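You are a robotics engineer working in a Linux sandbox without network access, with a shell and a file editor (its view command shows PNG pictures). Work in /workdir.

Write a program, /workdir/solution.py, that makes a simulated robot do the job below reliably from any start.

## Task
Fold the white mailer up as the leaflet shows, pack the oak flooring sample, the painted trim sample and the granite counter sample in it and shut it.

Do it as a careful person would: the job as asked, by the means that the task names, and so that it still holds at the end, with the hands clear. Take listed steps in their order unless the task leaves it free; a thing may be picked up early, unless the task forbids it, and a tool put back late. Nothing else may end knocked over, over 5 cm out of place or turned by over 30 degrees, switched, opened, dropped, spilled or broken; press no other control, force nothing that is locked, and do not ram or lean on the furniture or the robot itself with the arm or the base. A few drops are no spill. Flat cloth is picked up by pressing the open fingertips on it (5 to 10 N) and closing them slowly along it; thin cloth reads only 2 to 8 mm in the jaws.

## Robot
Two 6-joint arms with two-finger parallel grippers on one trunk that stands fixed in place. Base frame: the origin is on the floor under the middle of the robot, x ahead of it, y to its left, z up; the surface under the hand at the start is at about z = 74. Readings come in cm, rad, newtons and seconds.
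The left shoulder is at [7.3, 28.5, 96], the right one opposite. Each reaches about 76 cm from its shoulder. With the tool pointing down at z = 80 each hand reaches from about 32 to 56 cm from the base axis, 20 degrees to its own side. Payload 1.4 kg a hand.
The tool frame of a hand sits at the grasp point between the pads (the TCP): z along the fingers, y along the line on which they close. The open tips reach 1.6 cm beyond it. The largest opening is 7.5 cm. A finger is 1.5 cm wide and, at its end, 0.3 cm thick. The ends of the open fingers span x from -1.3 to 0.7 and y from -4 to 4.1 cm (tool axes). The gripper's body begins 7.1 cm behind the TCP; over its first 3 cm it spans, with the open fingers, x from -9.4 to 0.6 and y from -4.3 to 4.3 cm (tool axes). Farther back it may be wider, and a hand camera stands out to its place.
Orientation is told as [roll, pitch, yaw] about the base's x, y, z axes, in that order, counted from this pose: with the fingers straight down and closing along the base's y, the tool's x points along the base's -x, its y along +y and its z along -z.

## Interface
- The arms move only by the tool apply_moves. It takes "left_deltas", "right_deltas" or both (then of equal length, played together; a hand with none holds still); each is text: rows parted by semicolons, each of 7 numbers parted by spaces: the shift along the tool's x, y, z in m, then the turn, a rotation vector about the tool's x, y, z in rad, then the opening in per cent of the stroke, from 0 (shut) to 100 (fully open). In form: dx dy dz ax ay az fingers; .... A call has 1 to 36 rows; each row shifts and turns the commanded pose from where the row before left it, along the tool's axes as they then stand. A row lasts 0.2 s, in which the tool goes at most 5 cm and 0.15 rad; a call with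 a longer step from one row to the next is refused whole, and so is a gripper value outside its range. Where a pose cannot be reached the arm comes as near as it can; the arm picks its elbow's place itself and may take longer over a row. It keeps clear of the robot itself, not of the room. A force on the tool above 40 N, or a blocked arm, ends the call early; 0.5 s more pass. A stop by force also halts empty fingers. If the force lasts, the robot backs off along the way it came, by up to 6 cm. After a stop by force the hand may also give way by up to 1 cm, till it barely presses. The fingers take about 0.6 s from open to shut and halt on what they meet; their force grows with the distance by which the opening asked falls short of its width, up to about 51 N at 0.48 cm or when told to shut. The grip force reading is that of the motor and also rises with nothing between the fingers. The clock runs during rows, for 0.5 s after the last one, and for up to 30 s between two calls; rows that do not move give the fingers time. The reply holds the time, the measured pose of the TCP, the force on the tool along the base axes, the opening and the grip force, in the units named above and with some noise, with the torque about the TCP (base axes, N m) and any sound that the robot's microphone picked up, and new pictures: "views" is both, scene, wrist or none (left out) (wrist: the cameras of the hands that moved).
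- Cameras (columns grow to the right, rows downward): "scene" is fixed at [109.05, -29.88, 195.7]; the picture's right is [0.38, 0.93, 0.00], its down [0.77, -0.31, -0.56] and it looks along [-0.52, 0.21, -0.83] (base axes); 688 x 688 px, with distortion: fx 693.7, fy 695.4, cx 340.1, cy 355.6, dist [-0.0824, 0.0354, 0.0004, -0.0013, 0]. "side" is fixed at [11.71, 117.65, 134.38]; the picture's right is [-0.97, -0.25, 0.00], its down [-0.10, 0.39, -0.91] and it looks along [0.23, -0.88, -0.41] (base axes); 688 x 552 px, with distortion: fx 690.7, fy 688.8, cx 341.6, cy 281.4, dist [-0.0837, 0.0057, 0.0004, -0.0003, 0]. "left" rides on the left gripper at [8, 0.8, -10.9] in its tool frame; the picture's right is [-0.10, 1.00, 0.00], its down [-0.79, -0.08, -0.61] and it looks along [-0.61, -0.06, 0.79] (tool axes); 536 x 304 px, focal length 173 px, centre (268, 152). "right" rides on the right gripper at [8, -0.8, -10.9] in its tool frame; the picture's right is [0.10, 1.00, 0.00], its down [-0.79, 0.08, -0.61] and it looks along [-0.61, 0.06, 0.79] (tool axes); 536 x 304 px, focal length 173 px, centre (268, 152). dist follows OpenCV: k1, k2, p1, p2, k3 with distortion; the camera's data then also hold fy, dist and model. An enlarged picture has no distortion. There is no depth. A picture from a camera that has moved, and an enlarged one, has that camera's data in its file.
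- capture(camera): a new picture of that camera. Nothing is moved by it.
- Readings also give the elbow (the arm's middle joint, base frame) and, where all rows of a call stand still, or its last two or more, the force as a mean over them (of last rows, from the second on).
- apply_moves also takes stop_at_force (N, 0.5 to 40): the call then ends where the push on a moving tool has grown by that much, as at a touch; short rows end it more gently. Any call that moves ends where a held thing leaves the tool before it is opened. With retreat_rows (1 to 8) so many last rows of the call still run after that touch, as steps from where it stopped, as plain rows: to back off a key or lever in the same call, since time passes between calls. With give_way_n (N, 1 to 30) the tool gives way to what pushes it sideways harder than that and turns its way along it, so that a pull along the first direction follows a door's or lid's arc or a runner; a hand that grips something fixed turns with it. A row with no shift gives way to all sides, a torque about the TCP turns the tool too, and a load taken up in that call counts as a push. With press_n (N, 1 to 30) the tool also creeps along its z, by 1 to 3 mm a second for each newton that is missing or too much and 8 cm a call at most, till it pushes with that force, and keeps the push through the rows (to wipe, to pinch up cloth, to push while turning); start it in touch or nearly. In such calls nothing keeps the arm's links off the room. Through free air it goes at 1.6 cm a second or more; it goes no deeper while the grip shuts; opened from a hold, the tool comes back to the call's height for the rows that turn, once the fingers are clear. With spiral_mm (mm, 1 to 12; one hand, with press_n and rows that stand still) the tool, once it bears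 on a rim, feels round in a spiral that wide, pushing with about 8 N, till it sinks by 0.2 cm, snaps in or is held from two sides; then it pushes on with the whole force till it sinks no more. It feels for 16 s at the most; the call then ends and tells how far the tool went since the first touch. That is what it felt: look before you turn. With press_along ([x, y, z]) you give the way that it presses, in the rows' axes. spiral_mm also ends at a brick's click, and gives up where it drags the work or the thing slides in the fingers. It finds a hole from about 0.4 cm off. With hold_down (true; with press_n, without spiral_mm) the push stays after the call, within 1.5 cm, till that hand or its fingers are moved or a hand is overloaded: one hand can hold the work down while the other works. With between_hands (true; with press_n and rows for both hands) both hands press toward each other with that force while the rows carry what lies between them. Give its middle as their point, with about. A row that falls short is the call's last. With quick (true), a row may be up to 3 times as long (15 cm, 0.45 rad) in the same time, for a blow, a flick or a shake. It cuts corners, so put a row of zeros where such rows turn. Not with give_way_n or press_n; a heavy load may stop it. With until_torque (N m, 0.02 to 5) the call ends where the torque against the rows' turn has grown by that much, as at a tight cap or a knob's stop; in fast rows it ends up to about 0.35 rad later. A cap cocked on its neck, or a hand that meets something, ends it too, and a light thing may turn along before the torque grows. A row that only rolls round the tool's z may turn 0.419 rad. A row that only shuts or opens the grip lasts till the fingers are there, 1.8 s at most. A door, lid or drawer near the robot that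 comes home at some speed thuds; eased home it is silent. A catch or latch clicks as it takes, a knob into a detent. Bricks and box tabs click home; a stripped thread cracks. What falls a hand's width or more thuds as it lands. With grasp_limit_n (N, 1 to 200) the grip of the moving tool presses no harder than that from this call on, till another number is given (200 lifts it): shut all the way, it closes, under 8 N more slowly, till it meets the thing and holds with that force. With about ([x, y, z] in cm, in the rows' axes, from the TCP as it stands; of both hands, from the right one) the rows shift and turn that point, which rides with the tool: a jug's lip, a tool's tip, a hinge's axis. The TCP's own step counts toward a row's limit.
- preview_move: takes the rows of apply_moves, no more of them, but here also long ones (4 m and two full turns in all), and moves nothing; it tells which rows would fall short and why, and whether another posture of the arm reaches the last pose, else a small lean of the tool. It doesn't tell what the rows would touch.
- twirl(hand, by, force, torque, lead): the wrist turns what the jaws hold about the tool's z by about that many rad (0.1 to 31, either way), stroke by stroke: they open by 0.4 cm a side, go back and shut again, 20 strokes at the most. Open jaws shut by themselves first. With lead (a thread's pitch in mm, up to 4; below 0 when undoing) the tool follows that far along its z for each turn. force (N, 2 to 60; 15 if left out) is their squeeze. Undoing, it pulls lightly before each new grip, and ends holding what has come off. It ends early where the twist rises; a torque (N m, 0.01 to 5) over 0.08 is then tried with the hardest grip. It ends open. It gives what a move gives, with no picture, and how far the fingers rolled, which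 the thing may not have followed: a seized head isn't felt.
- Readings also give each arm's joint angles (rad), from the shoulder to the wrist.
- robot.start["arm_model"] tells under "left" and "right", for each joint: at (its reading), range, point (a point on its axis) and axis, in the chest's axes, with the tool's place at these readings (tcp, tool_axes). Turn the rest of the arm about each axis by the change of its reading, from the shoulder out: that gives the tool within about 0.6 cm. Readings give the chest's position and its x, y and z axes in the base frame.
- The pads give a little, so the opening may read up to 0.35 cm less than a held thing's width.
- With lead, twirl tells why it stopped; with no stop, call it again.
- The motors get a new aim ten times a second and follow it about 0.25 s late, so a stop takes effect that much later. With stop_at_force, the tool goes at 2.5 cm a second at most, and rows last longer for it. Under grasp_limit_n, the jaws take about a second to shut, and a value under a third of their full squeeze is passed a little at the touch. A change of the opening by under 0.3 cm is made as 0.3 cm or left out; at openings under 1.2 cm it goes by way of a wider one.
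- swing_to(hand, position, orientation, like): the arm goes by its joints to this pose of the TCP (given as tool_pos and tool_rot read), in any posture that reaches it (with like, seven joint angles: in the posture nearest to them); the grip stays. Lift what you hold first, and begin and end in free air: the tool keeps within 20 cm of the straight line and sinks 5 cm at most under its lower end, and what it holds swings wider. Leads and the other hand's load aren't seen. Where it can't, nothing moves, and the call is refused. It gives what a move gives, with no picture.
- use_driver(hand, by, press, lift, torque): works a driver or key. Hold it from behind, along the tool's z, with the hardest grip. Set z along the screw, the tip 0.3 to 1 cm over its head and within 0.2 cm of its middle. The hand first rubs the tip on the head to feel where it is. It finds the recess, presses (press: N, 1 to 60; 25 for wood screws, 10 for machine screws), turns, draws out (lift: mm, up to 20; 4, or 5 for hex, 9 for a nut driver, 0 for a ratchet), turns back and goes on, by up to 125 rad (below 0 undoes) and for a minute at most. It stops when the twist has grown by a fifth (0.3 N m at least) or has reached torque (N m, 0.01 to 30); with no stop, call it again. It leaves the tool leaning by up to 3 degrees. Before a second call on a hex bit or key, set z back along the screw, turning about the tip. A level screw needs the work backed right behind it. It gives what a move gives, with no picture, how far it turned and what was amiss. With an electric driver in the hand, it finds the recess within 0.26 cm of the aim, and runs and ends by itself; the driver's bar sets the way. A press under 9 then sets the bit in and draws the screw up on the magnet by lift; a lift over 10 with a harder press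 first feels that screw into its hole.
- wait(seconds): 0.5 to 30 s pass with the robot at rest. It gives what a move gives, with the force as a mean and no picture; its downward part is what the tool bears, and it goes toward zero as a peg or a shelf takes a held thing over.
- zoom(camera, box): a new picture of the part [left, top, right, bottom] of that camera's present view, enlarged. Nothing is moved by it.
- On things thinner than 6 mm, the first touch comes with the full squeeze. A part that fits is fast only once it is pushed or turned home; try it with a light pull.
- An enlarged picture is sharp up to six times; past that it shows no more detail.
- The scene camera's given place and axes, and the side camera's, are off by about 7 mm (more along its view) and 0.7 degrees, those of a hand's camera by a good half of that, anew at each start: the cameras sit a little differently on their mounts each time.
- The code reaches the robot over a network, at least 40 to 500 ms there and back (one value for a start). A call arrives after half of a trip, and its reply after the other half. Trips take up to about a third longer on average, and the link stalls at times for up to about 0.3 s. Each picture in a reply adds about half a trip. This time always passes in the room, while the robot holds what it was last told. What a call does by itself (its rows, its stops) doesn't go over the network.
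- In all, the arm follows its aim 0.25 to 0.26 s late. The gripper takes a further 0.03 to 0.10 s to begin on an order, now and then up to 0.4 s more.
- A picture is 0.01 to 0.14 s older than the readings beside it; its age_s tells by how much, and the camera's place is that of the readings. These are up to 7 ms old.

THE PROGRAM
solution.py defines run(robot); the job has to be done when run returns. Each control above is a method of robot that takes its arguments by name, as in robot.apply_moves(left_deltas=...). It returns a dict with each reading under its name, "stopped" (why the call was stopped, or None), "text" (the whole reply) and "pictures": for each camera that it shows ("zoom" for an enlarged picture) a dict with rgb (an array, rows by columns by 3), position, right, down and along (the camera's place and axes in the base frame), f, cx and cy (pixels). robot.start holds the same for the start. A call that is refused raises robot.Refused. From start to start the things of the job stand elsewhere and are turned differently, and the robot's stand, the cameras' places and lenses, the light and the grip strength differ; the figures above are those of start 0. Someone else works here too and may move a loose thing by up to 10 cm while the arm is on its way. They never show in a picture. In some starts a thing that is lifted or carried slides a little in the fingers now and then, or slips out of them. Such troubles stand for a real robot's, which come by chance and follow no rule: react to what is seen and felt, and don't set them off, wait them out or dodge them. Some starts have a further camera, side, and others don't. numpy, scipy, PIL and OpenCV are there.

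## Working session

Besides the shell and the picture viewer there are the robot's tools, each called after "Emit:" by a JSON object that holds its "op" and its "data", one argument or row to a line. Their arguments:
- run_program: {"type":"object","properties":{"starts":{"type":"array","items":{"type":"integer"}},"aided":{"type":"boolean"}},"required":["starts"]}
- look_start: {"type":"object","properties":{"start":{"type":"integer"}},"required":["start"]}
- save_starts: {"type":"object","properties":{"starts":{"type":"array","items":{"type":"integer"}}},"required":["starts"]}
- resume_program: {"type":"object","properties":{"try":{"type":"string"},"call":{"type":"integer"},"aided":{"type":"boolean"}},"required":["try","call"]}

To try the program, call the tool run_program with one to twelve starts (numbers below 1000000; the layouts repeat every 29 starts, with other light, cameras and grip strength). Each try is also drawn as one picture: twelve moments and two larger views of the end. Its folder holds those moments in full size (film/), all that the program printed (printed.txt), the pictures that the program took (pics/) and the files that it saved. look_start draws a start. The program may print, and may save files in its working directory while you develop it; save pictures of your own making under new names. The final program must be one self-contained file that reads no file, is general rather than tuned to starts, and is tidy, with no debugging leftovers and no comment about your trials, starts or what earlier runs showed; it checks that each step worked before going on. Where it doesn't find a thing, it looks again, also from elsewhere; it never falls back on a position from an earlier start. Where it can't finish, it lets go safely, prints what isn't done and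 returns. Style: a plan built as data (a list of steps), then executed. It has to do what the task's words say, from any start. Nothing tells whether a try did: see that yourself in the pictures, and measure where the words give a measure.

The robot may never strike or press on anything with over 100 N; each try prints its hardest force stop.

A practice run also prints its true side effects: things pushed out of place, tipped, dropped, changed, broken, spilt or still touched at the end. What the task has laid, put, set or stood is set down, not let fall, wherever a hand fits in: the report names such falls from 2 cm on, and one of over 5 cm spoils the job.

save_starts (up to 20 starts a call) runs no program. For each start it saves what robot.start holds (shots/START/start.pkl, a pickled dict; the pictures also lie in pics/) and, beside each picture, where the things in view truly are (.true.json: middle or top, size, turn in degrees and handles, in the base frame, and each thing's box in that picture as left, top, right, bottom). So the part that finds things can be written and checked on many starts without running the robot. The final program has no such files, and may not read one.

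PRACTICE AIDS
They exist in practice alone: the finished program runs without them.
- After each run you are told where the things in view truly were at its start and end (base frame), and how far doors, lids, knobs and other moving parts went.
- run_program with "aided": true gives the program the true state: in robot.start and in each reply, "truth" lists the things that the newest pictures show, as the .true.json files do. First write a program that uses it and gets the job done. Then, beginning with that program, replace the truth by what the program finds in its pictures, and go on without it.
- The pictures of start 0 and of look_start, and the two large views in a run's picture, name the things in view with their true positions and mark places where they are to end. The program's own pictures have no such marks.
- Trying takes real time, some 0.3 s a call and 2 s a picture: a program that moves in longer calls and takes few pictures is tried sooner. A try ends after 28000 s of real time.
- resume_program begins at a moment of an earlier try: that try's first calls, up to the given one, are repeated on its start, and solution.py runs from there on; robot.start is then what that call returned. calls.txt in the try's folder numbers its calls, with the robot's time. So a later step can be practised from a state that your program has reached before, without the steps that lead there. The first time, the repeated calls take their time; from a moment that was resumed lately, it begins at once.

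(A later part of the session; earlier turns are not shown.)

View /workdir/pics/m0.png

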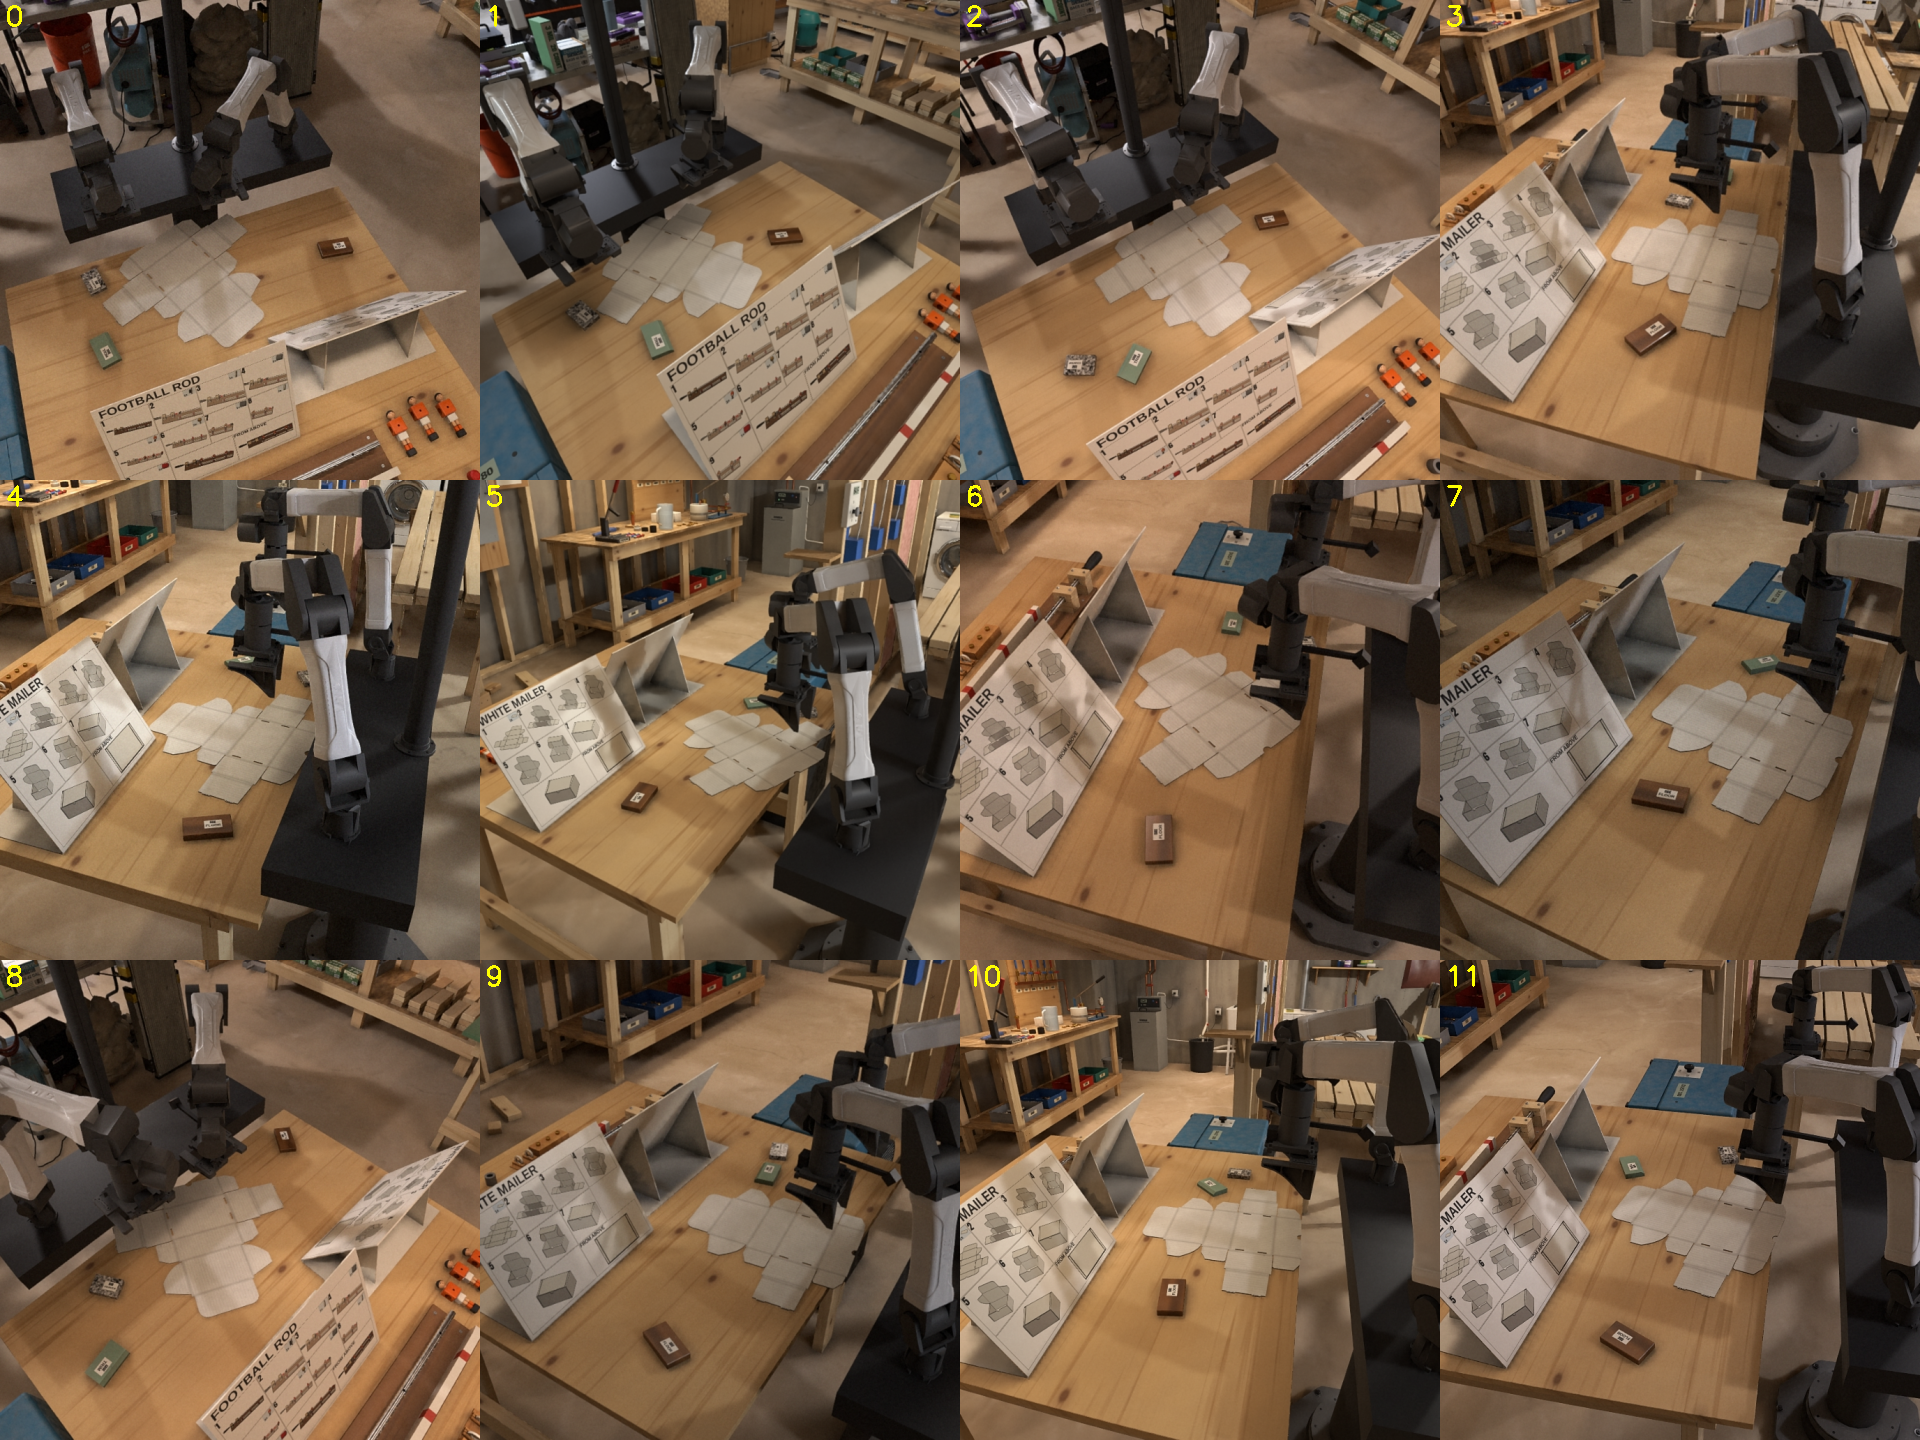

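View /workdir/pics/m1.png

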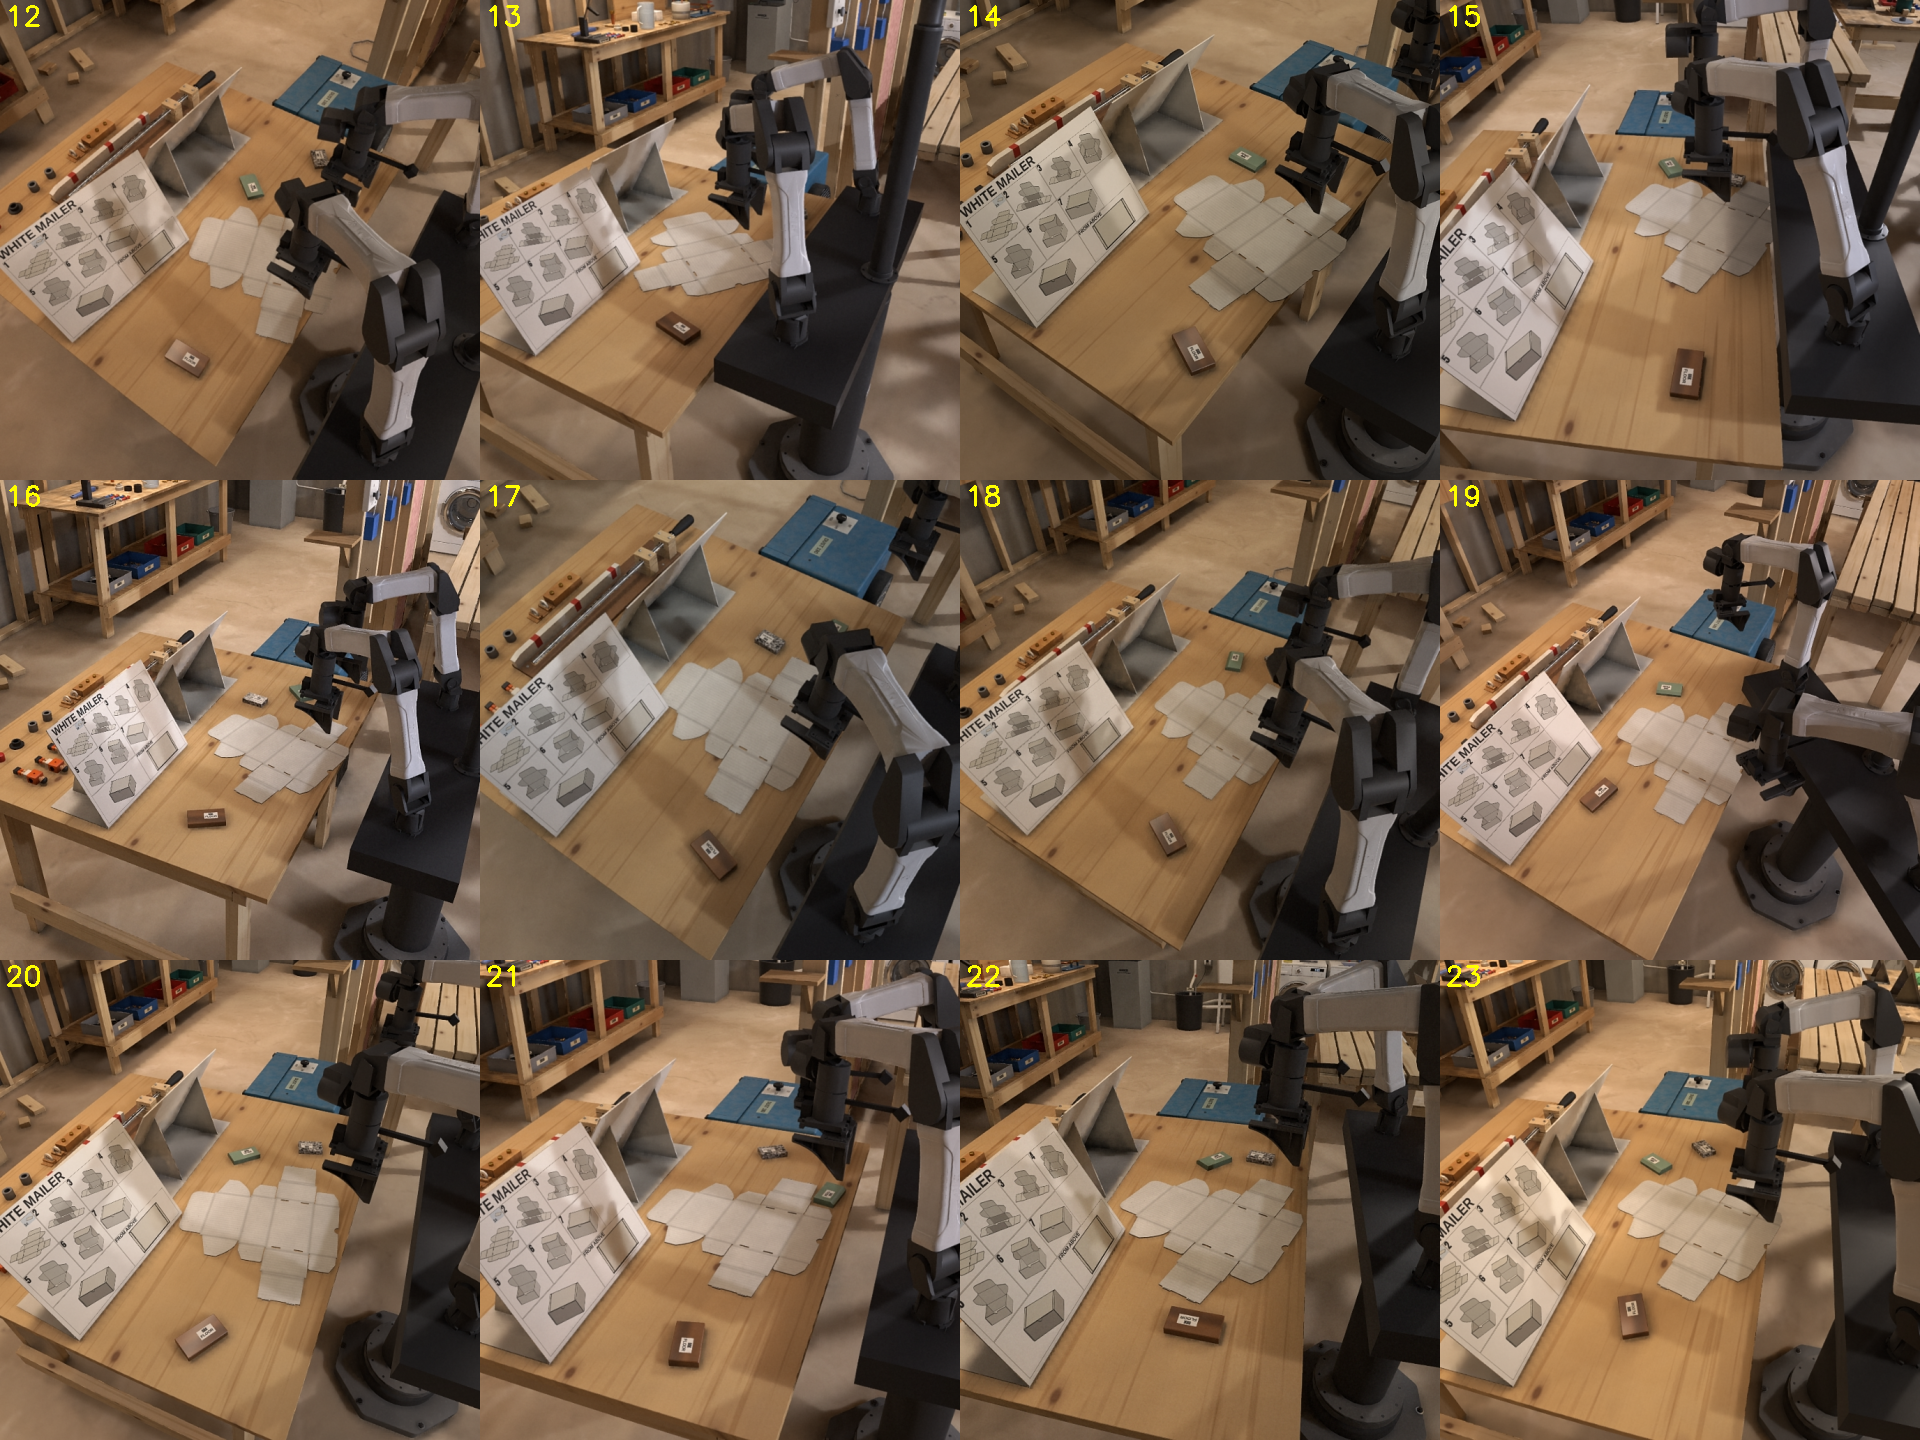

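```bash
cd /workdir; cat > solution.py <<'E'
import numpy as np, cv2
def run(robot):
    def sv(n,r):
        for c,p in r['pictures'].items():
            cv2.imwrite(f'{n}_{c}.png',p['rgb'][...,::-1]); print(n,c,{a:(b if a!='rgb' else b.shape) for a,b in p.items()})
    r=robot.zoom(camera='side',box=[10,160,230,420]); sv('leaf',r); print(r['text'])
    r=robot.zoom(camera='side',box=[20,170,135,300]); sv('leaf1',r)
    r=robot.zoom(camera='side',box=[100,170,215,300]); sv('leaf2',r)
    r=robot.zoom(camera='side',box=[60,280,200,410]); sv('leaf3',r)
    r=robot.zoom(camera='scene',box=[140,290,390,510]); sv('blank',r)
    print(robot.start.get('truth'))
    print([a for a in dir(robot) if not a.startswith('_')])
    r=robot.apply_moves(left_deltas=';'.join(['0 0 0 0 0.1 0 100']*7+['0 0 0 0 0 0 100']*3),views='both'); print(r['text']); sv('a',r)
    print(r.get('truth'))
    print(r.keys())
E
```

```text
(no output)
```

Emit:
{"op": "run_program", "data": {
  "starts": [0],
  "aided": true
}}

```text
start 0: the program ran to its end; ended at 4 s after 6 calls; force stops 0; side effects: none; picture: runs/003_start0/film.png
truly, at the start (base frame, cm): white mailer middle [31.9, -15.1, 74.1], turned -69.0 degrees; oak flooring sample middle [43.6, 31.4, 74.8], turned 80.0 degrees; white mailer inside top [32.3, -15.0, 74.3], turned -69.0 degrees; painted trim sample middle [50.5, -41.6, 74.8], turned 10.0 degrees; granite counter sample middle [28.6, -39.9, 74.8], turned 11.0 degrees; white mailer left wall top middle [25.8, 0.5, 74.1], turned to 0.0 degrees (shut 90.0, open 0.0); white mailer left outer wall middle [27.2, -3.1, 74.1], turned to -0.0 degrees (shut 90.0, open 0.0); white mailer left inner wall middle [24.4, 4.1, 74.1], turned to 0.0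 degrees (shut 90.0, open 0.0); white mailer left front ear middle [19.6, -7.7, 74.1], turned to -0.0 degrees (shut 90.0, open 0.0); white mailer left back ear middle [36.0, -1.3, 74.1], turned to 0.0 degrees (shut 90.0, open 0.0); white mailer right front ear middle [27.9, -28.9, 74.1], turned to -0.0 degrees (shut 90.0, open 0.0); white mailer front wall middle [23.6, -18.3, 74.1], turned to -0.0 degrees (shut 90.0, open 0.0); white mailer back wall middle [40.3, -11.8, 74.1], turned to -0.0 degrees (shut 90.0, open 0.0); white mailer left lid wing middle [44.5, 1.4, 74.1], turned to 0.0 degrees (shut 90.0, open 0.0); white mailer right outer wall middle [36.6, -27.1, 74.1], turned to -0.0 degrees (shut 90.0, open 0.0); white mailer right wall top middle [38.0, -30.7, 74.1], turned to 0.0 degrees (shut 90.0, open 0.0)
truly, at the end (base frame, cm): white mailer middle [31.9, -15.1, 74.1], turned -69.0 degrees; oak flooring sample middle [43.6, 31.4, 74.8], turned 80.0 degrees; white mailer inside top [32.3, -15.0, 74.3], turned -69.0 degrees; painted trim sample middle [50.5, -41.6, 74.8], turned 10.0 degrees; granite counter sample middle [28.6, -39.9, 74.8], turned 11.0 degrees; white mailer left wall top middle [25.8, 0.5, 74.1], turned to 0.0 degrees (shut 90.0, open 0.0); white mailer left outer wall middle [27.2, -3.1, 74.1], turned to -0.0 degrees (shut 90.0, open 0.0); white mailer left inner wall middle [24.4, 4.1, 74.1], turned to 0.0 degrees (shut 90.0, open 0.0); white mailer left back ear middle [36.0, -1.3, 74.1], turned to 0.0 degrees (shut 90.0, open 0.0); white mailer left front ear middle [19.6, -7.7, 74.1], turned to -0.0 degrees (shut 90.0, open 0.0); white mailer right front ear middle [27.9, -28.9, 74.1], turned to -0.0 degrees (shut 90.0, open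 0.0); white mailer back wall middle [40.3, -11.8, 74.1], turned to -0.0 degrees (shut 90.0, open 0.0); white mailer front wall middle [23.6, -18.3, 74.1], turned to -0.0 degrees (shut 90.0, open 0.0); white mailer left lid wing middle [44.5, 1.4, 74.1], turned to 0.0 degrees (shut 90.0, open 0.0); white mailer right outer wall middle [36.6, -27.1, 74.1], turned to -0.0 degrees (shut 90.0, open 0.0); white mailer right wall top middle [38.0, -30.7, 74.1], turned to 0.0 degrees (shut 90.0, open 0.0)
truly, parts that move: white mailer left wall top turns from 90 (shut) to 0 (open) degrees: 0 at the start, 0 to 0 on the way, 0 at the end; white mailer left outer wall turns from 90 (shut) to 0 (open) degrees: -0 at the start, -0 to -0 on the way, -0 at the end; white mailer left inner wall turns from 90 (shut) to 0 (open) degrees: 0 at the start, 0 to 0 on the way, 0 at the end; white mailer left front ear turns from 90 (shut) to 0 (open) degrees: -0 at the start, -0 to -0 on the way, -0 at the end; white mailer left back ear turns from 90 (shut) to 0 (open) degrees: 0 at the start, 0 to 0 on the way, 0 at the end; white mailer right front ear turns from 90 (shut) to 0 (open) degrees: -0 at the start, -0 to -0 on the way, -0 at the end; white mailer front wall turns from 90 (shut) to 0 (open) degrees: -0 at the start, -0 to -0 on the way, -0 at the end; white mailer back wall turns from 90 (shut) to 0 (open) degrees: -0 at the start, -0 to -0 on the way, -0 at the end
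ite mailer left outer wall', 'centre': [27.2, -3.1, 74.1], 'moves': 'turns', 'axis': [0.93, 0.36, 0.0], 'pivot': [28.5, -6.4, 74.1], 'now': -0.0, 'shut_open': [90.0, 0.0]}, {'name': 'white mailer left inner wall', 'centre': [24.4, 4.1, 74.1], 'handles': [[23.4, 6.6, 74.1]], 'moves': 'turns', 'axis': [0.93, 0.36, 0.0], 'pivot': [25.7, 0.8, 74.1], 'now': 0.0, 'shut_open': [90.0, 0.0]}, {'name': 'white mailer left back ear', 'centre': [36.0, -1.3, 74.1], 'handles': [[35.0, 0.3, 74.1]], 'moves': 'turns', 'axis': [0.93, 0.36, 0.0], 'pivot': [37.0, -3.4, 74.1], 'now': 0.0, 'shut_open': [90.0, 0.0]}, {'name': 'white mailer left front ear', 'centre': [19.6, -7.7, 74.1], 'handles': [[19.3, -5.9, 74.1]], 'moves': 'turns', 'axis': [0.93, 0.36, 0.0], 'pivot': [20.2, -10.0, 74.1], 'now': -0.0, 'shut_open': [90.0, 0.0]}, {'name': 'white mailer right front ear', 'centre': [27.9, -28.9, 74.1], 'handles': [[28.9, -30.4, 74.1]], 'moves': 'turns', 'axis': [-0.93, -0.36, 0.0], 'pivot': [26.8, -26.8, 74.1], 'now': -0.0, 'shut_open': [90.0, 0.0]}, {'name': 'white mailer front wall', 'centre': [23.6, -18.3, 74.1], 'moves': 'turns', 'axis': [-0.36, 0.93, 0.0], 'pivot': [26.9, -17.1, 74.1], 'now': -0.0, 'shut_open': [90.0, 0.0]}, {'name': 'white mailer back wall', 'centre': [40.3, -11.8, 74.1], 'moves': 'turns', 'axis': [0.36, -0.93, 0.0], 'pivot': [36.9, -13.1, 74.1], 'now': -0.0, 'shut_open': [90.0, 0.0]}, {'name': 'white mailer left lid wing', 'centre': [44.5, 1.4, 74.1], 'handles': [[44.4, 4.4, 74.1]], 'moves': 'turns', 'axis': [0.93, 0.36, 0.0], 'pivot': [45.3, -1.1, 74.1], 'now': 0.0, 'shut_open': [90.0, 0.0]}, {'name': 'white mailer right outer wall', 'centre': [36.6, -27.1, 74.1], 'moves': 'turns', 'axis': [-0.93, -0.36, 0.0], 'pivot': [35.3, -23.8, 74.1], 'now': -0.0, 'shut_open': [90.0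, 0.0]}, {'name': 'white mailer right wall top', 'centre': [38.0, -30.7, 74.1], 'moves': 'turns', 'axis': [-0.93, -0.36, 0.0], 'pivot': [37.9, -30.4, 74.1], 'now': 0.0, 'shut_open': [90.0, 0.0]}]
dict_keys(['stopped', 'text', 't', 'left_tool_pos', 'left_tool_rot', 'left_force', 'left_wrist_torque', 'left_gripper_width', 'left_gripper_force', 'left_joint angles', 'left_elbow', 'left hand out of reach, approached as far as the arm can', 'right_tool_pos', 'right_tool_rot', 'right_force', 'right_wrist_torque', 'right_gripper_width', 'right_gripper_force', 'right_joint angles', 'right_elbow', "left joints allow a turn about the tool's z of", 'chest position', 'chest axes', 'truth', 'pictures'])
```

```bash
cd /workdir; ls -R runs/003_start0 | head -50; cut -c1-400 runs/003_start0/printed.txt; cat runs/003_start0/calls.txt | cut -c1-300
```

```text
runs/003_start0:
a_left.png
a_scene.png
blank_zoom.png
calls.txt
film
film.png
leaf1_zoom.png
leaf2_zoom.png
leaf3_zoom.png
leaf_zoom.png
pics
printed.txt
solution.py

runs/003_start0/film:
00_0s.png
01_0s.png
02_0s.png
03_3s.png
04_3s.png
05_3s.png
06_3s.png
07_3s.png
08_3s.png
09_4s.png
10_4s.png
11_4s.png

runs/003_start0/pics:
000_left.json
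000_left.png
000_right.json
000_right.png
000_scene.json
000_scene.png
000_side.json
000_side.png
001_zoom.json
001_zoom.png
002_zoom.json
002_zoom.png
003_zoom.json
003_zoom.png
004_zoom.json
004_zoom.png
005_zoom.json
005_zoom.png
006_left.json
006_left.png
leaf zoom {'position': array([ 11.71, 117.65, 134.38]), 'right': array([-0.9674, -0.2532,  0.    ]), 'down': array([-0.1029,  0.3932, -0.9137]), 'along': array([ 0.2314, -0.8839, -0.4064]), 'f': 1418.9, 'cx': 758.7, 'cy': 255.8, 'age_s': 0.095, 'rgb': (548, 688, 3)}
2.05 times; it has an f, cx and cy of its own
leaf1 zoom {'position': array([ 11.71, 117.65, 134.38]), 'right': array([-0.9674, -0.2532,  0.    ]), 'down': array([-0.1029,  0.3932, -0.9137]), 'along': array([ 0.2314, -0.8839, -0.4064]), 'f': 2844.2, 'cx': 1448.4, 'cy': 470.0, 'age_s': 0.12, 'rgb': (548, 688, 3)}
leaf2 zoom {'position': array([ 11.71, 117.65, 134.38]), 'right': array([-0.9674, -0.2532,  0.    ]), 'down': array([-0.1029,  0.3932, -0.9137]), 'along': array([ 0.2314, -0.8839, -0.4064]), 'f': 2866.3, 'cx': 1115.0, 'cy': 469.7, 'age_s': 0.102, 'rgb': (548, 688, 3)}
leaf3 zoom {'position': array([ 11.71, 117.65, 134.38]), 'right': array([-0.9674, -0.2532,  0.    ]), 'down': array([-0.1029,  0.3932, -0.9137]), 'along': array([ 0.2314, -0.8839, -0.4064]), 'f': 2855.2, 'cx': 1229.5, 'cy': 5.9, 'age_s': 0.094, 'rgb': (548, 688, 3)}
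blank zoom {'position': array([109.05, -29.88, 195.7 ]), 'right': array([0.3783, 0.9257, 0.    ]), 'down': array([ 0.7655, -0.3129, -0.5623]), 'along': array([-0.5205,  0.2127, -0.827 ]), 'f': 1893.4, 'cx': 550.9, 'cy': 221.7, 'age_s': 0.094, 'rgb': (688, 688, 3)}
[{'name': 'white mailer', 'centre': [31.9, -15.1, 74.1], 'size': [18.6, 10.8, 0.3], 'yaw': -69.0, 'tilt': 0, 'foot_top_z': [74.0, 74.3]}, {'name': 'oak flooring sample', 'centre': [43.6, 31.4, 74.8], 'size': [10.0, 5.4, 1.6], 'yaw': 80.0, 'tilt': 0, 'foot_top_z': [74.0, 75.6]}, {'name': 'white mailer inside', 'top': [32.3, -15.0, 74.3], 'size': [14.2, 8.1], 'yaw': -69.0}, {'name': 'painted trim sa
['Refused', 'start']
t: 3.4
left_tool_pos: [26.99, 0.18, 95.16]
left_tool_rot: [0.005, 0.243, -0.003]
left_force: [4.2, -4.4, 1.9]
left_wrist_torque: [0.01, 0.1, -0.02]
left_gripper_width: 7.49
left_gripper_force: 0.1
left_joint angles: [0.798, 0.649, 0.0, 1.143, 1.527, 1.403, 0.778]
left_elbow: [18.51, 17.19, 117.0]
left hand out of reach, approached as far as the arm can: row 3 (row 3: joint 4 at its end (1 is at the shoulder); short by 0.2 cm and 0.052 rad)
right_tool_pos: [26.89, -28.77, 100.76]
right_tool_rot: [0.009, 0.002, 0.0]
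right_force: [0.4, -0.4, 0.1]
right_wrist_torque: [0.01, -0.03, 0.0]
right_gripper_width: 7.49
right_gripper_force: 0.1
right_joint angles: [0.042, -0.066, 0.0, 1.78, 1.429, 1.562, 0.042]
right_elbow: [6.21, -30.0, 122.29]
left joints allow a turn about the tool's z of: [0.175, -1.222]
chest position: [-0.01, -0.01, 95.99]
chest axes: [[1.0, 0.0, 0.0], [0.0, 1.0, 0.0], [0.0, 0.0, 1.0]]
a scene {'position': array([109.05, -29.88, 195.7 ]), 'right': array([0.3783, 0.9257, 0.    ]), 'down': array([ 0.7655, -0.3129, -0.5623]), 'along': array([-0.5205,  0.2127, -0.827 ]), 'f': 693.7, 'cx': 340.1, 'cy': 355.6, 'fy': 695.4, 'dist': array([-0.0824,  0.0354,  0.0004, -0.0013,  0.    ]), 'model': 'radial', 'age_s': 0.102, 'rgb': (688, 688, 3)}
a left {'position': array([ 21.85,   0.96, 107.69]), 'right': array([ 0.0987,  0.9949, -0.0175]), 'down': array([ 0.9106, -0.0832,  0.4048]), 'along': array([ 0.4013, -0.0559, -0.9142]), 'f': 172.9, 'cx': 268.0, 'cy': 152.0, 'age_s': 0.113, 'rgb': (304, 536, 3)}
[{'name': 'white mailer', 'centre': [31.9, -15.1, 74.1], 'size': [18.6, 10.8, 0.3], 'yaw': -69.0, 'tilt': 0, 'foot_top_z': [74.0, 74.3]}, {'name': 'oak flooring sample', 'centre': [43.6, 31.4, 74.8], 'size': [10.0, 5.4, 1.6], 'yaw': 80.0, 'tilt': 0, 'foot_top_z': [74.0, 75.6]}, {'name': 'white mailer inside', 'top': [32.3, -15.0, 74.3], 'size': [14.2, 8.1], 'yaw': -69.0}, {'name': 'painted trim sa
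dict_keys(['stopped', 'text', 't', 'left_tool_pos', 'left_tool_rot', 'left_force', 'left_wrist_torque', 'left_gripper_width', 'left_gripper_force', 'left_joint angles', 'left_elbow', 'left hand out of reach, approached as far as the arm can', 'right_tool_pos', 'right_tool_rot', 'right_force', 'right_wrist_torque', 'right_gripper_width', 'right_gripper_force', 'right_joint angles', 'right_elbow', "
1 0.2 s zoom
2 0.6 s zoom
3 1.0 s zoom
4 1.4 s zoom
5 1.7 s zoom
6 3.4 s apply_moves
```

```bash
cd /workdir; python3 -c "
import cv2,numpy as np
r='runs/003_start0/'
a=[cv2.imread(r+n+'_zoom.png') for n in ['leaf','leaf1','leaf2','leaf3']]
cv2.imwrite('pics/l.png',np.vstack([np.hstack(a[:2]),np.hstack(a[2:])]))"
```

```text
(no output)
```

View /workdir/pics/l.png

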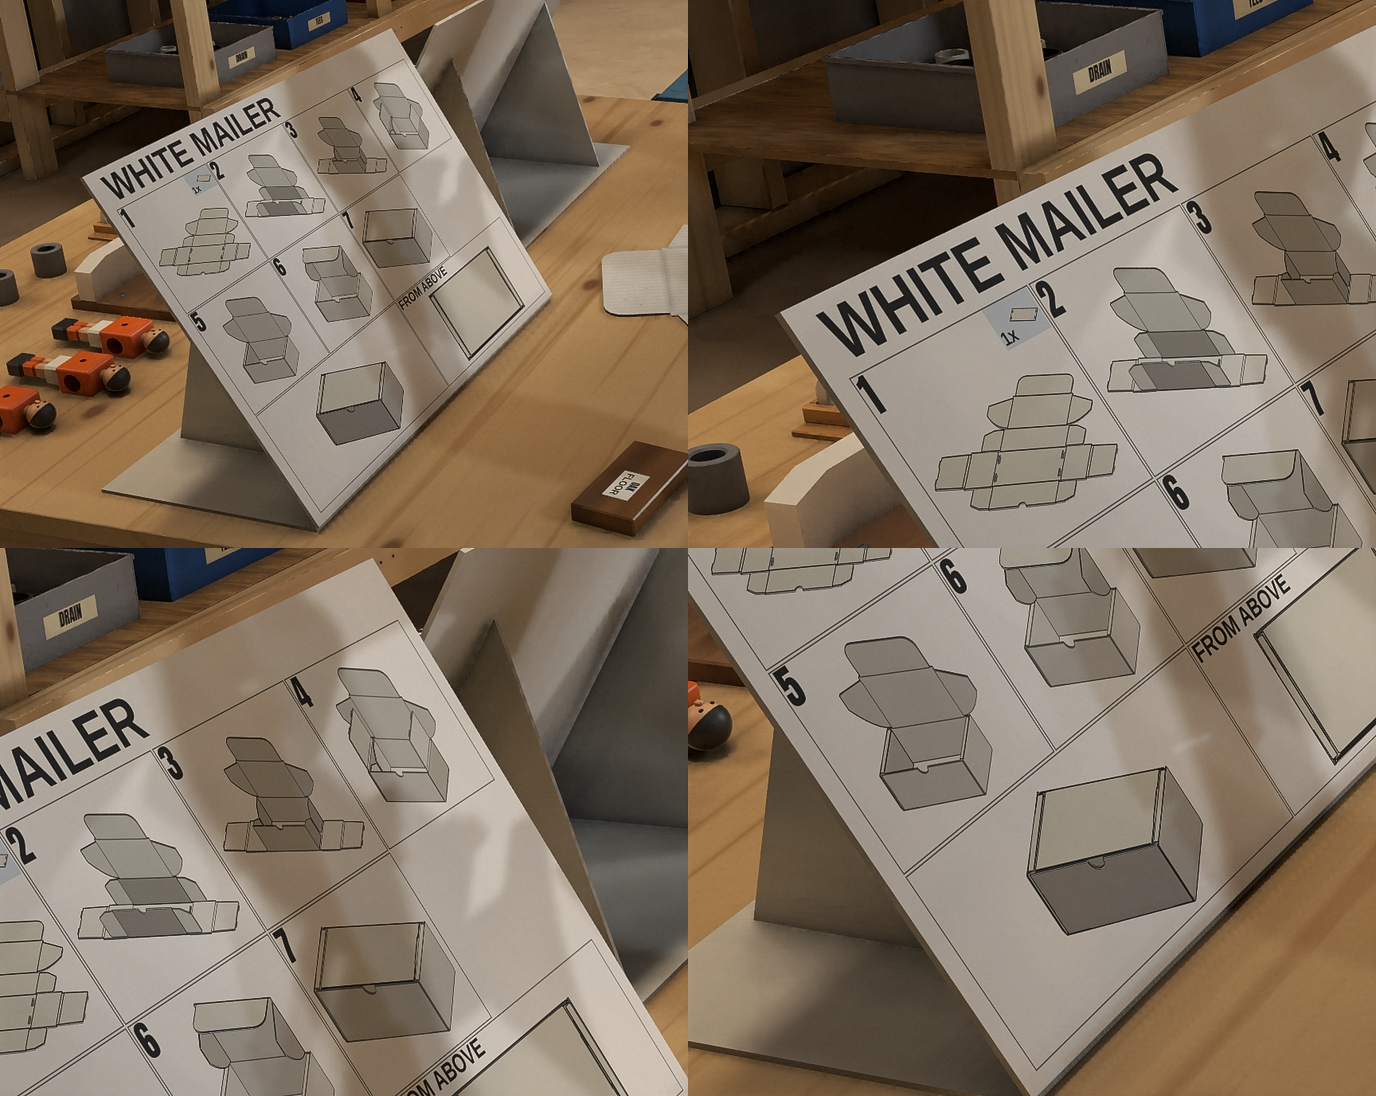

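View /workdir/runs/003_start0/blank_zoom.png

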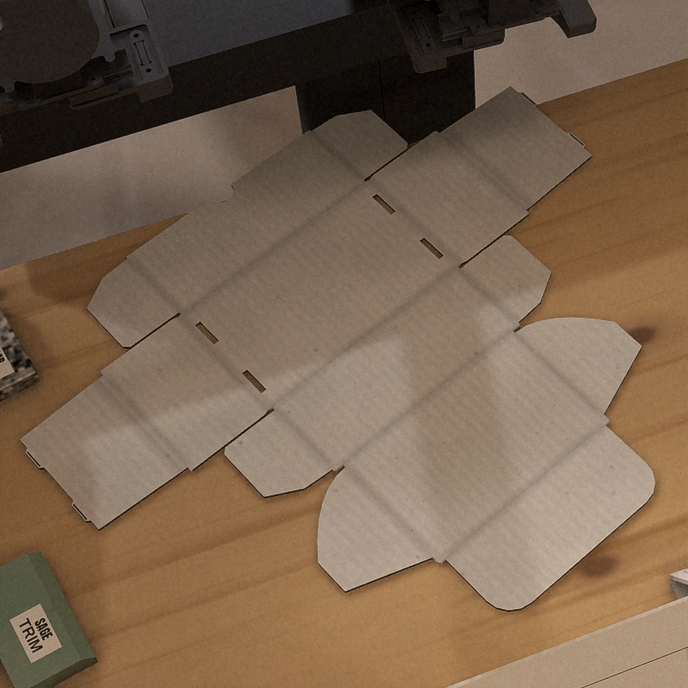

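```bash
cd /workdir; cat > geo0.py <<'E'
import json,pickle,numpy as np,collections
acc=collections.defaultdict(lambda:collections.defaultdict(list))
for s in range(29):
    T={}
    for c in ['scene','left','right','side']:
        for t in json.load(open(f'/workdir/shots/{s}/pics/000_{c}.true.json'))['things']: T[t['name']]=t
    m=T['white mailer']; 
    # refine yaw from the parts
    a=np.radians(m['yaw']+90)
    if 'white mailer left wall top' in T and 'white mailer right wall top' in T:
        d=np.array(T['white mailer left wall top']['centre'])-T['white mailer right wall top']['centre']; a=np.arctan2(d[1],d[0])-np.pi/2
    R=np.array([[np.cos(a),-np.sin(a),0],[np.sin(a),np.cos(a),0],[0,0,1]])
    c=np.array(m['centre']); c[2]=74
    for n,t in T.items():
        if 'mailer' not in n: continue
        for k in ['centre','pivot','top']:
            if k in t: acc[n][k].append(R.T@(np.array(t[k])-c))
        if 'handles' in t: acc[n]['h'].append(R.T@(np.array(t['handles'][0])-c))
        if 'axis' in t: acc[n]['axis'].append(R.T@np.array(t['axis'])); acc[n]['so'].append(t['shut_open'])
for n,d in acc.items(): print(n,len(d['centre']),{k:np.round(np.mean(v,0),2).tolist() for k,v in d.items() if len(v)})
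E
python3 geo0.py
cat > rect0.py <<'E'
import json,cv2,numpy as np
r='runs/003_start0/pics/005_zoom'
j=json.load(open(r+'.json')); im=cv2.imread(r+'.png')
S=24
a=np.radians(21.3); c=np.array([31.9,-15.1])
X,Y=np.meshgrid(np.arange(34,-16,-1/S),np.arange(27,-27,-1/S),indexing='ij')
P=np.stack([c[0]+X*np.cos(a)-Y*np.sin(a),c[1]+X*np.sin(a)+Y*np.cos(a),X*0+74.3],-1)-j['position']
z=P@j['along']; u=P@j['right']/z*j['f']+j['cx']; v=P@j['down']/z*j['f']+j['cy']
o=cv2.remap(im,u.astype('f4'),v.astype('f4'),cv2.INTER_CUBIC)
o=cv2.convertScaleAbs(o,alpha=1.5)
cv2.imwrite('pics/rect0.png',o)
E
python3 rect0.py
```

```text
white mailer 29 {'centre': [0.0, 0.0, 0.1]}
white mailer inside 0 {'top': [0.41, -0.0, 0.3]}
white mailer left wall top 28 {'centre': [0.0, 16.79, 0.1], 'pivot': [0.0, 16.44, 0.1], 'axis': [1.0, -0.0, 0.0], 'so': [90.0, 0.0]}
white mailer left outer wall 29 {'centre': [0.01, 12.9, 0.1], 'pivot': [0.0, 9.33, 0.1], 'axis': [1.0, -0.0, 0.0], 'so': [90.0, 0.0]}
white mailer left inner wall 24 {'centre': [0.01, 20.6, 0.1], 'pivot': [0.0, 17.11, 0.1], 'h': [0.01, 23.34, 0.1], 'axis': [1.0, -0.0, 0.0], 'so': [90.0, 0.0]}
white mailer left front ear 29 {'centre': [-8.8, 11.4, 0.1], 'pivot': [-9.01, 8.99, 0.1], 'h': [-8.41, 13.19, 0.1], 'axis': [1.0, -0.0, 0.0], 'so': [90.0, 0.0]}
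white mailer left back ear 19 {'centre': [8.82, 11.4, 0.1], 'pivot': [9.04, 8.99, 0.1], 'h': [8.45, 13.18, 0.1], 'axis': [1.0, -0.0, 0.0], 'so': [90.0, 0.0]}
white mailer right front ear 26 {'centre': [-8.79, -11.38, 0.1], 'pivot': [-9.01, -8.98, 0.1], 'h': [-8.42, -13.19, 0.1], 'axis': [-1.0, 0.0, 0.0], 'so': [90.0, 0.0]}
white mailer front wall 27 {'centre': [-8.92, 0.01, 0.1], 'pivot': [-5.39, 0.01, 0.1], 'axis': [0.0, 1.0, 0.0], 'so': [90.0, 0.0]}
white mailer back wall 22 {'centre': [8.97, -0.0, 0.1], 'pivot': [5.41, 0.01, 0.1], 'axis': [-0.0, -1.0, 0.0], 'so': [90.0, 0.0]}
white mailer left lid wing 4 {'centre': [17.73, 10.78, 0.1], 'pivot': [17.58, 8.18, 0.1], 'h': [18.68, 13.59, 0.1], 'axis': [1.0, -0.0, 0.0], 'so': [90.0, 0.0]}
white mailer right outer wall 28 {'centre': [0.01, -12.9, 0.1], 'pivot': [-0.0, -9.33, 0.1], 'axis': [-1.0, 0.0, 0.0], 'so': [90.0, 0.0]}
white mailer right wall top 27 {'centre': [-0.0, -16.78, 0.1], 'pivot': [0.0, -16.42, 0.1], 'axis': [-1.0, 0.0, 0.0], 'so': [90.0, 0.0]}
white mailer right inner wall 22 {'centre': [0.0, -20.6, 0.1], 'pivot': [0.0, -17.11, 0.1], 'h': [-0.01, -23.34, 0.1], 'axis': [-1.0, 0.0, 0.0], 'so': [90.0, 0.0]}
white mailer lid 2 {'centre': [17.75, -0.08, 0.1], 'pivot': [12.46, -0.03, 0.1], 'axis': [-0.01, -1.0, 0.0], 'so': [90.0, 0.0]}
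white mailer right back ear 22 {'centre': [8.81, -11.4, 0.1], 'pivot': [9.03, -8.99, 0.1], 'h': [8.43, -13.19, 0.1], 'axis': [-1.0, 0.0, 0.0], 'so': [90.0, 0.0]}
white mailer right lid wing 10 {'centre': [17.71, -10.85, 0.11], 'pivot': [17.6, -8.23, 0.11], 'h': [18.68, -13.62, 0.11], 'axis': [-1.0, 0.0, 0.0], 'so': [90.0, 0.0]}
```

View /workdir/pics/rect0.png

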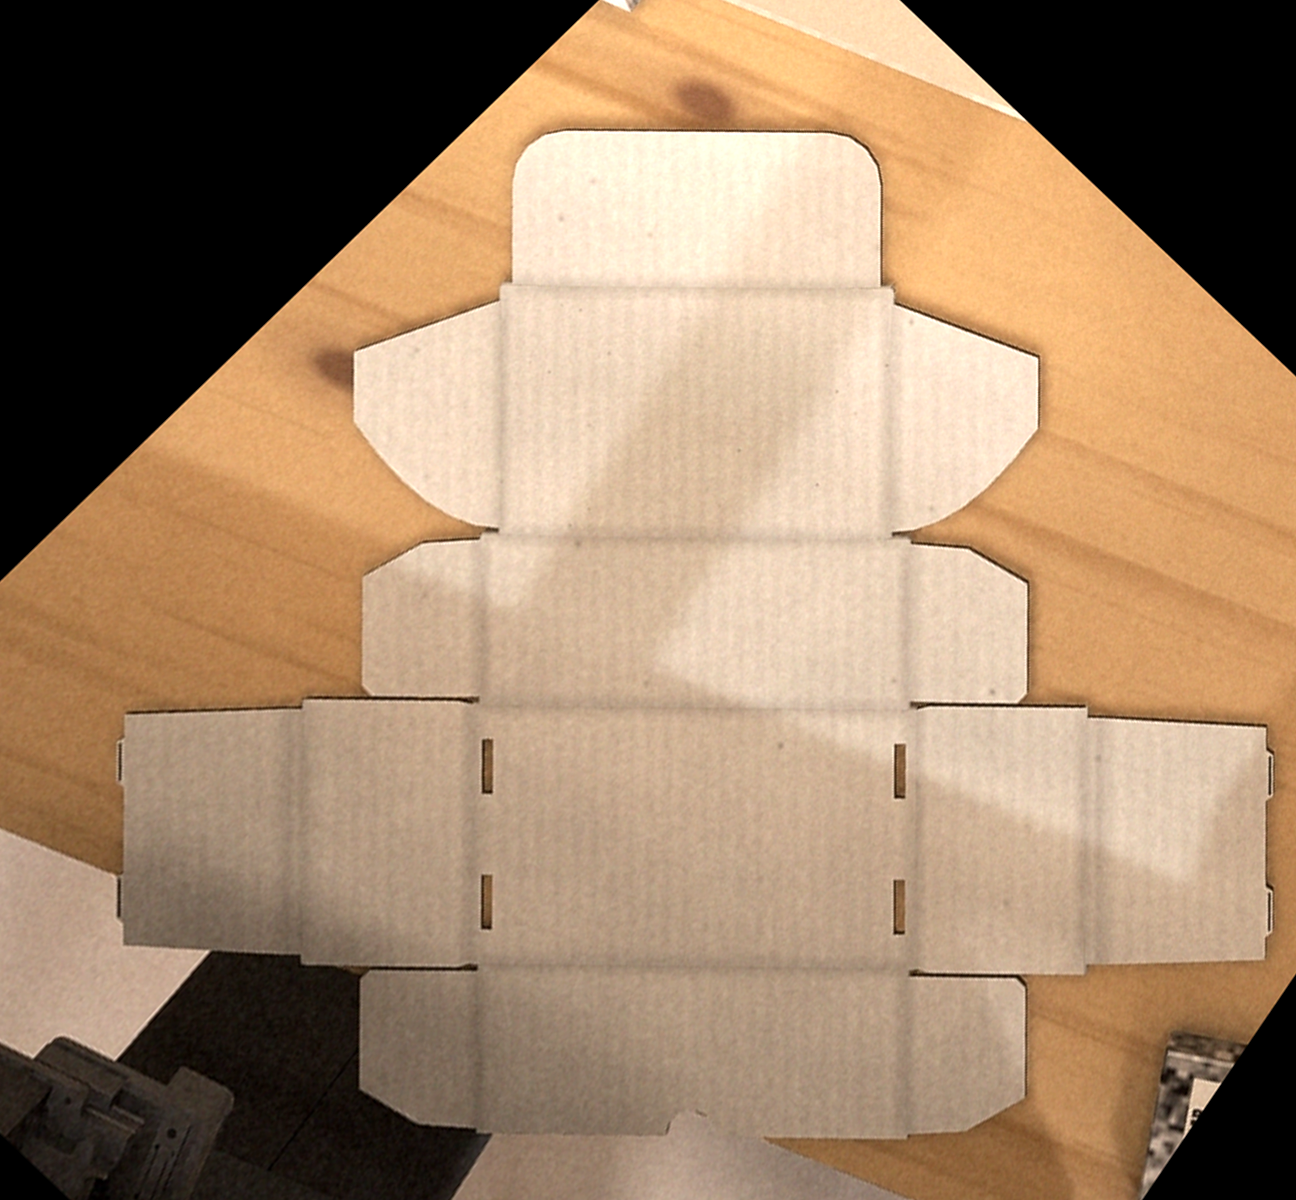

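```bash
cd /workdir; mkdir -p dev
cat > dev/base.py <<'E'
import numpy as np, cv2, json, pickle
from scipy.spatial.transform import Rotation as Rot
R0=np.diag([-1.,1,-1])
def rot_of(rpy): return Rot.from_euler('xyz',rpy).as_matrix()@R0
def rv(v): return Rot.from_rotvec(v).as_matrix()
def logr(R): return Rot.from_matrix(R).as_rotvec()
class Bot:
    def __init__(s,robot):
        s.r=robot; s.last=robot.start
        s.cmd={h:s.pose(h) for h in('left','right')}
        s.grip={h:100. for h in('left','right')}
        s.log=[]
    def pose(s,h): return np.array(s.last[h+'_tool_pos'],float),rot_of(s.last[h+'_tool_rot'])
    def rows(s,h,path):
        p,R=s.cmd[h]; out=[]
        for q,Q,g in path:
            out.append(' '.join('%.5f'%x for x in (*(R.T@(q-p)/100),*logr(R.T@Q)))+' %.1f'%g); p,R=q,Q
        return ';'.join(out)
    def line(s,h,p,R=None,g=None,v=3.,w=0.14,start=None):
        p0,Q=start or s.cmd[h]; R=Q if R is None else R; g=s.grip[h] if g is None else g
        p=np.array(p,float); d=logr(Q.T@R); n=int(max(1,np.ceil(np.linalg.norm(p-p0)/v),np.ceil(np.linalg.norm(d)/w)))
        return [(p0+(p-p0)*k/n,Q@rv(d*k/n),g) for k in range(1,n+1)]
    def play(s,paths,**kw):
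        n=max(map(len,paths.values()))
        paths={h:p+[p[-1]]*(n-len(p)) for h,p in paths.items()}
        for i in range(0,n,36):
            a={h+'_deltas':s.rows(h,p[i:i+36]) for h,p in paths.items()}
            k=dict(kw)
            if i+36<n: k.pop('views',None)
            s.last=s.r.apply_moves(**a,**k)
            for h,p in paths.items():
                e=p[i:i+36][-1]; s.cmd[h]=e[:2]; s.grip[h]=e[2]
            if s.last['stopped']: break
        return s.last
    def go(s,h,p,R=None,g=None,v=3.,**kw): return s.play({h:s.line(h,p,R,g,v)},**kw)
    def show(s,h,tag=''):
        p,R=s.pose(h); c,C=s.cmd[h]; L=s.last
        ex={k:v for k,v in L.items() if 'reach' in k or 'sound' in k or 'hear' in k}
        print(tag,h,'t',L['t'],'p',p,'err',np.round(p-c,2),'rerr',np.round(np.degrees(logr(R@C.T)),1),'F',L[h+'_force'],'w',L[h+'_gripper_width'],'q',L[h+'_joint angles'],L['stopped'] or '',ex or '')
def project(cam,P):
    P=np.asarray(P,float)-cam['position']; z=P@cam['along']; x=P@cam['right']/z; y=P@cam['down']/z
    if 'dist' in cam:
        k1,k2,p1,p2,k3=cam['dist']; r=x*x+y*y; d=1+k1*r+k2*r*r+k3*r**3
        x,y=x*d+2*p1*x*y+p2*(r+2*x*x),y*d+p1*(r+2*y*y)+2*p2*x*y
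    return np.stack([x*cam['f']+cam['cx'],y*cam.get('fy',cam['f'])+cam['cy']],-1)
def zoom_at(robot,name,P,rad):
    cam=robot.start['pictures'][name]; u,v=project(cam,P); r=rad*cam['f']/np.linalg.norm(np.array(P)-cam['position'])
    H,W=cam['rgb'].shape[:2]
    return robot.zoom(camera=name,box=[int(max(0,u-r)),int(max(0,v-r*H/W)),int(min(W,u+r)),int(min(H,v+r*H/W))])
E
cat dev/base.py > solution.py; cat >> solution.py <<'E'
def run(robot):
    b=Bot(robot); L='left'; out=[]
    def snap(P,rad=12,cams=('side','scene')):
        for c in cams:
            r=zoom_at(robot,c,P,rad); out.append((r['pictures']['zoom'],b.last))
    P=np.array([36,22,86.])
    for yaw,g in((0,100),(0,0),(1.2,0),(1.7,100),(1.7,0),(-.8,0)):
        b.go(L,P,rot_of([0,0,yaw]),g); b.show(L,'go')
        b.play({L:[(*b.cmd[L],g)]*3}); b.show(L,'hold')
        snap(P+[2,0,5],cams=('side',))
    r=robot.capture(camera='left'); out.append((r['pictures']['left'],b.last))
    b.go(L,P,rot_of([0,0,0]),0)
    for d in ([.3,0,0],)*4+([-.3,0,0],)*4+([0,.3,0],)*4+([0,-.3,0],)*4+([0,0,-.3],)*4+([0,0,.3],)*4:
        b.go(L,b.cmd[L][0]+d); b.show(L,str(d))
    b.go(L,[36,22,77.5]); b.show(L)
    for i in range(12):
        b.go(L,b.cmd[L][0]+[0,0,-.4]); b.show(L,'down')
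    b.go(L,P); b.show(L)
    pickle.dump(out,open('out.pkl','wb'))
E
```

```text
(no output)
```

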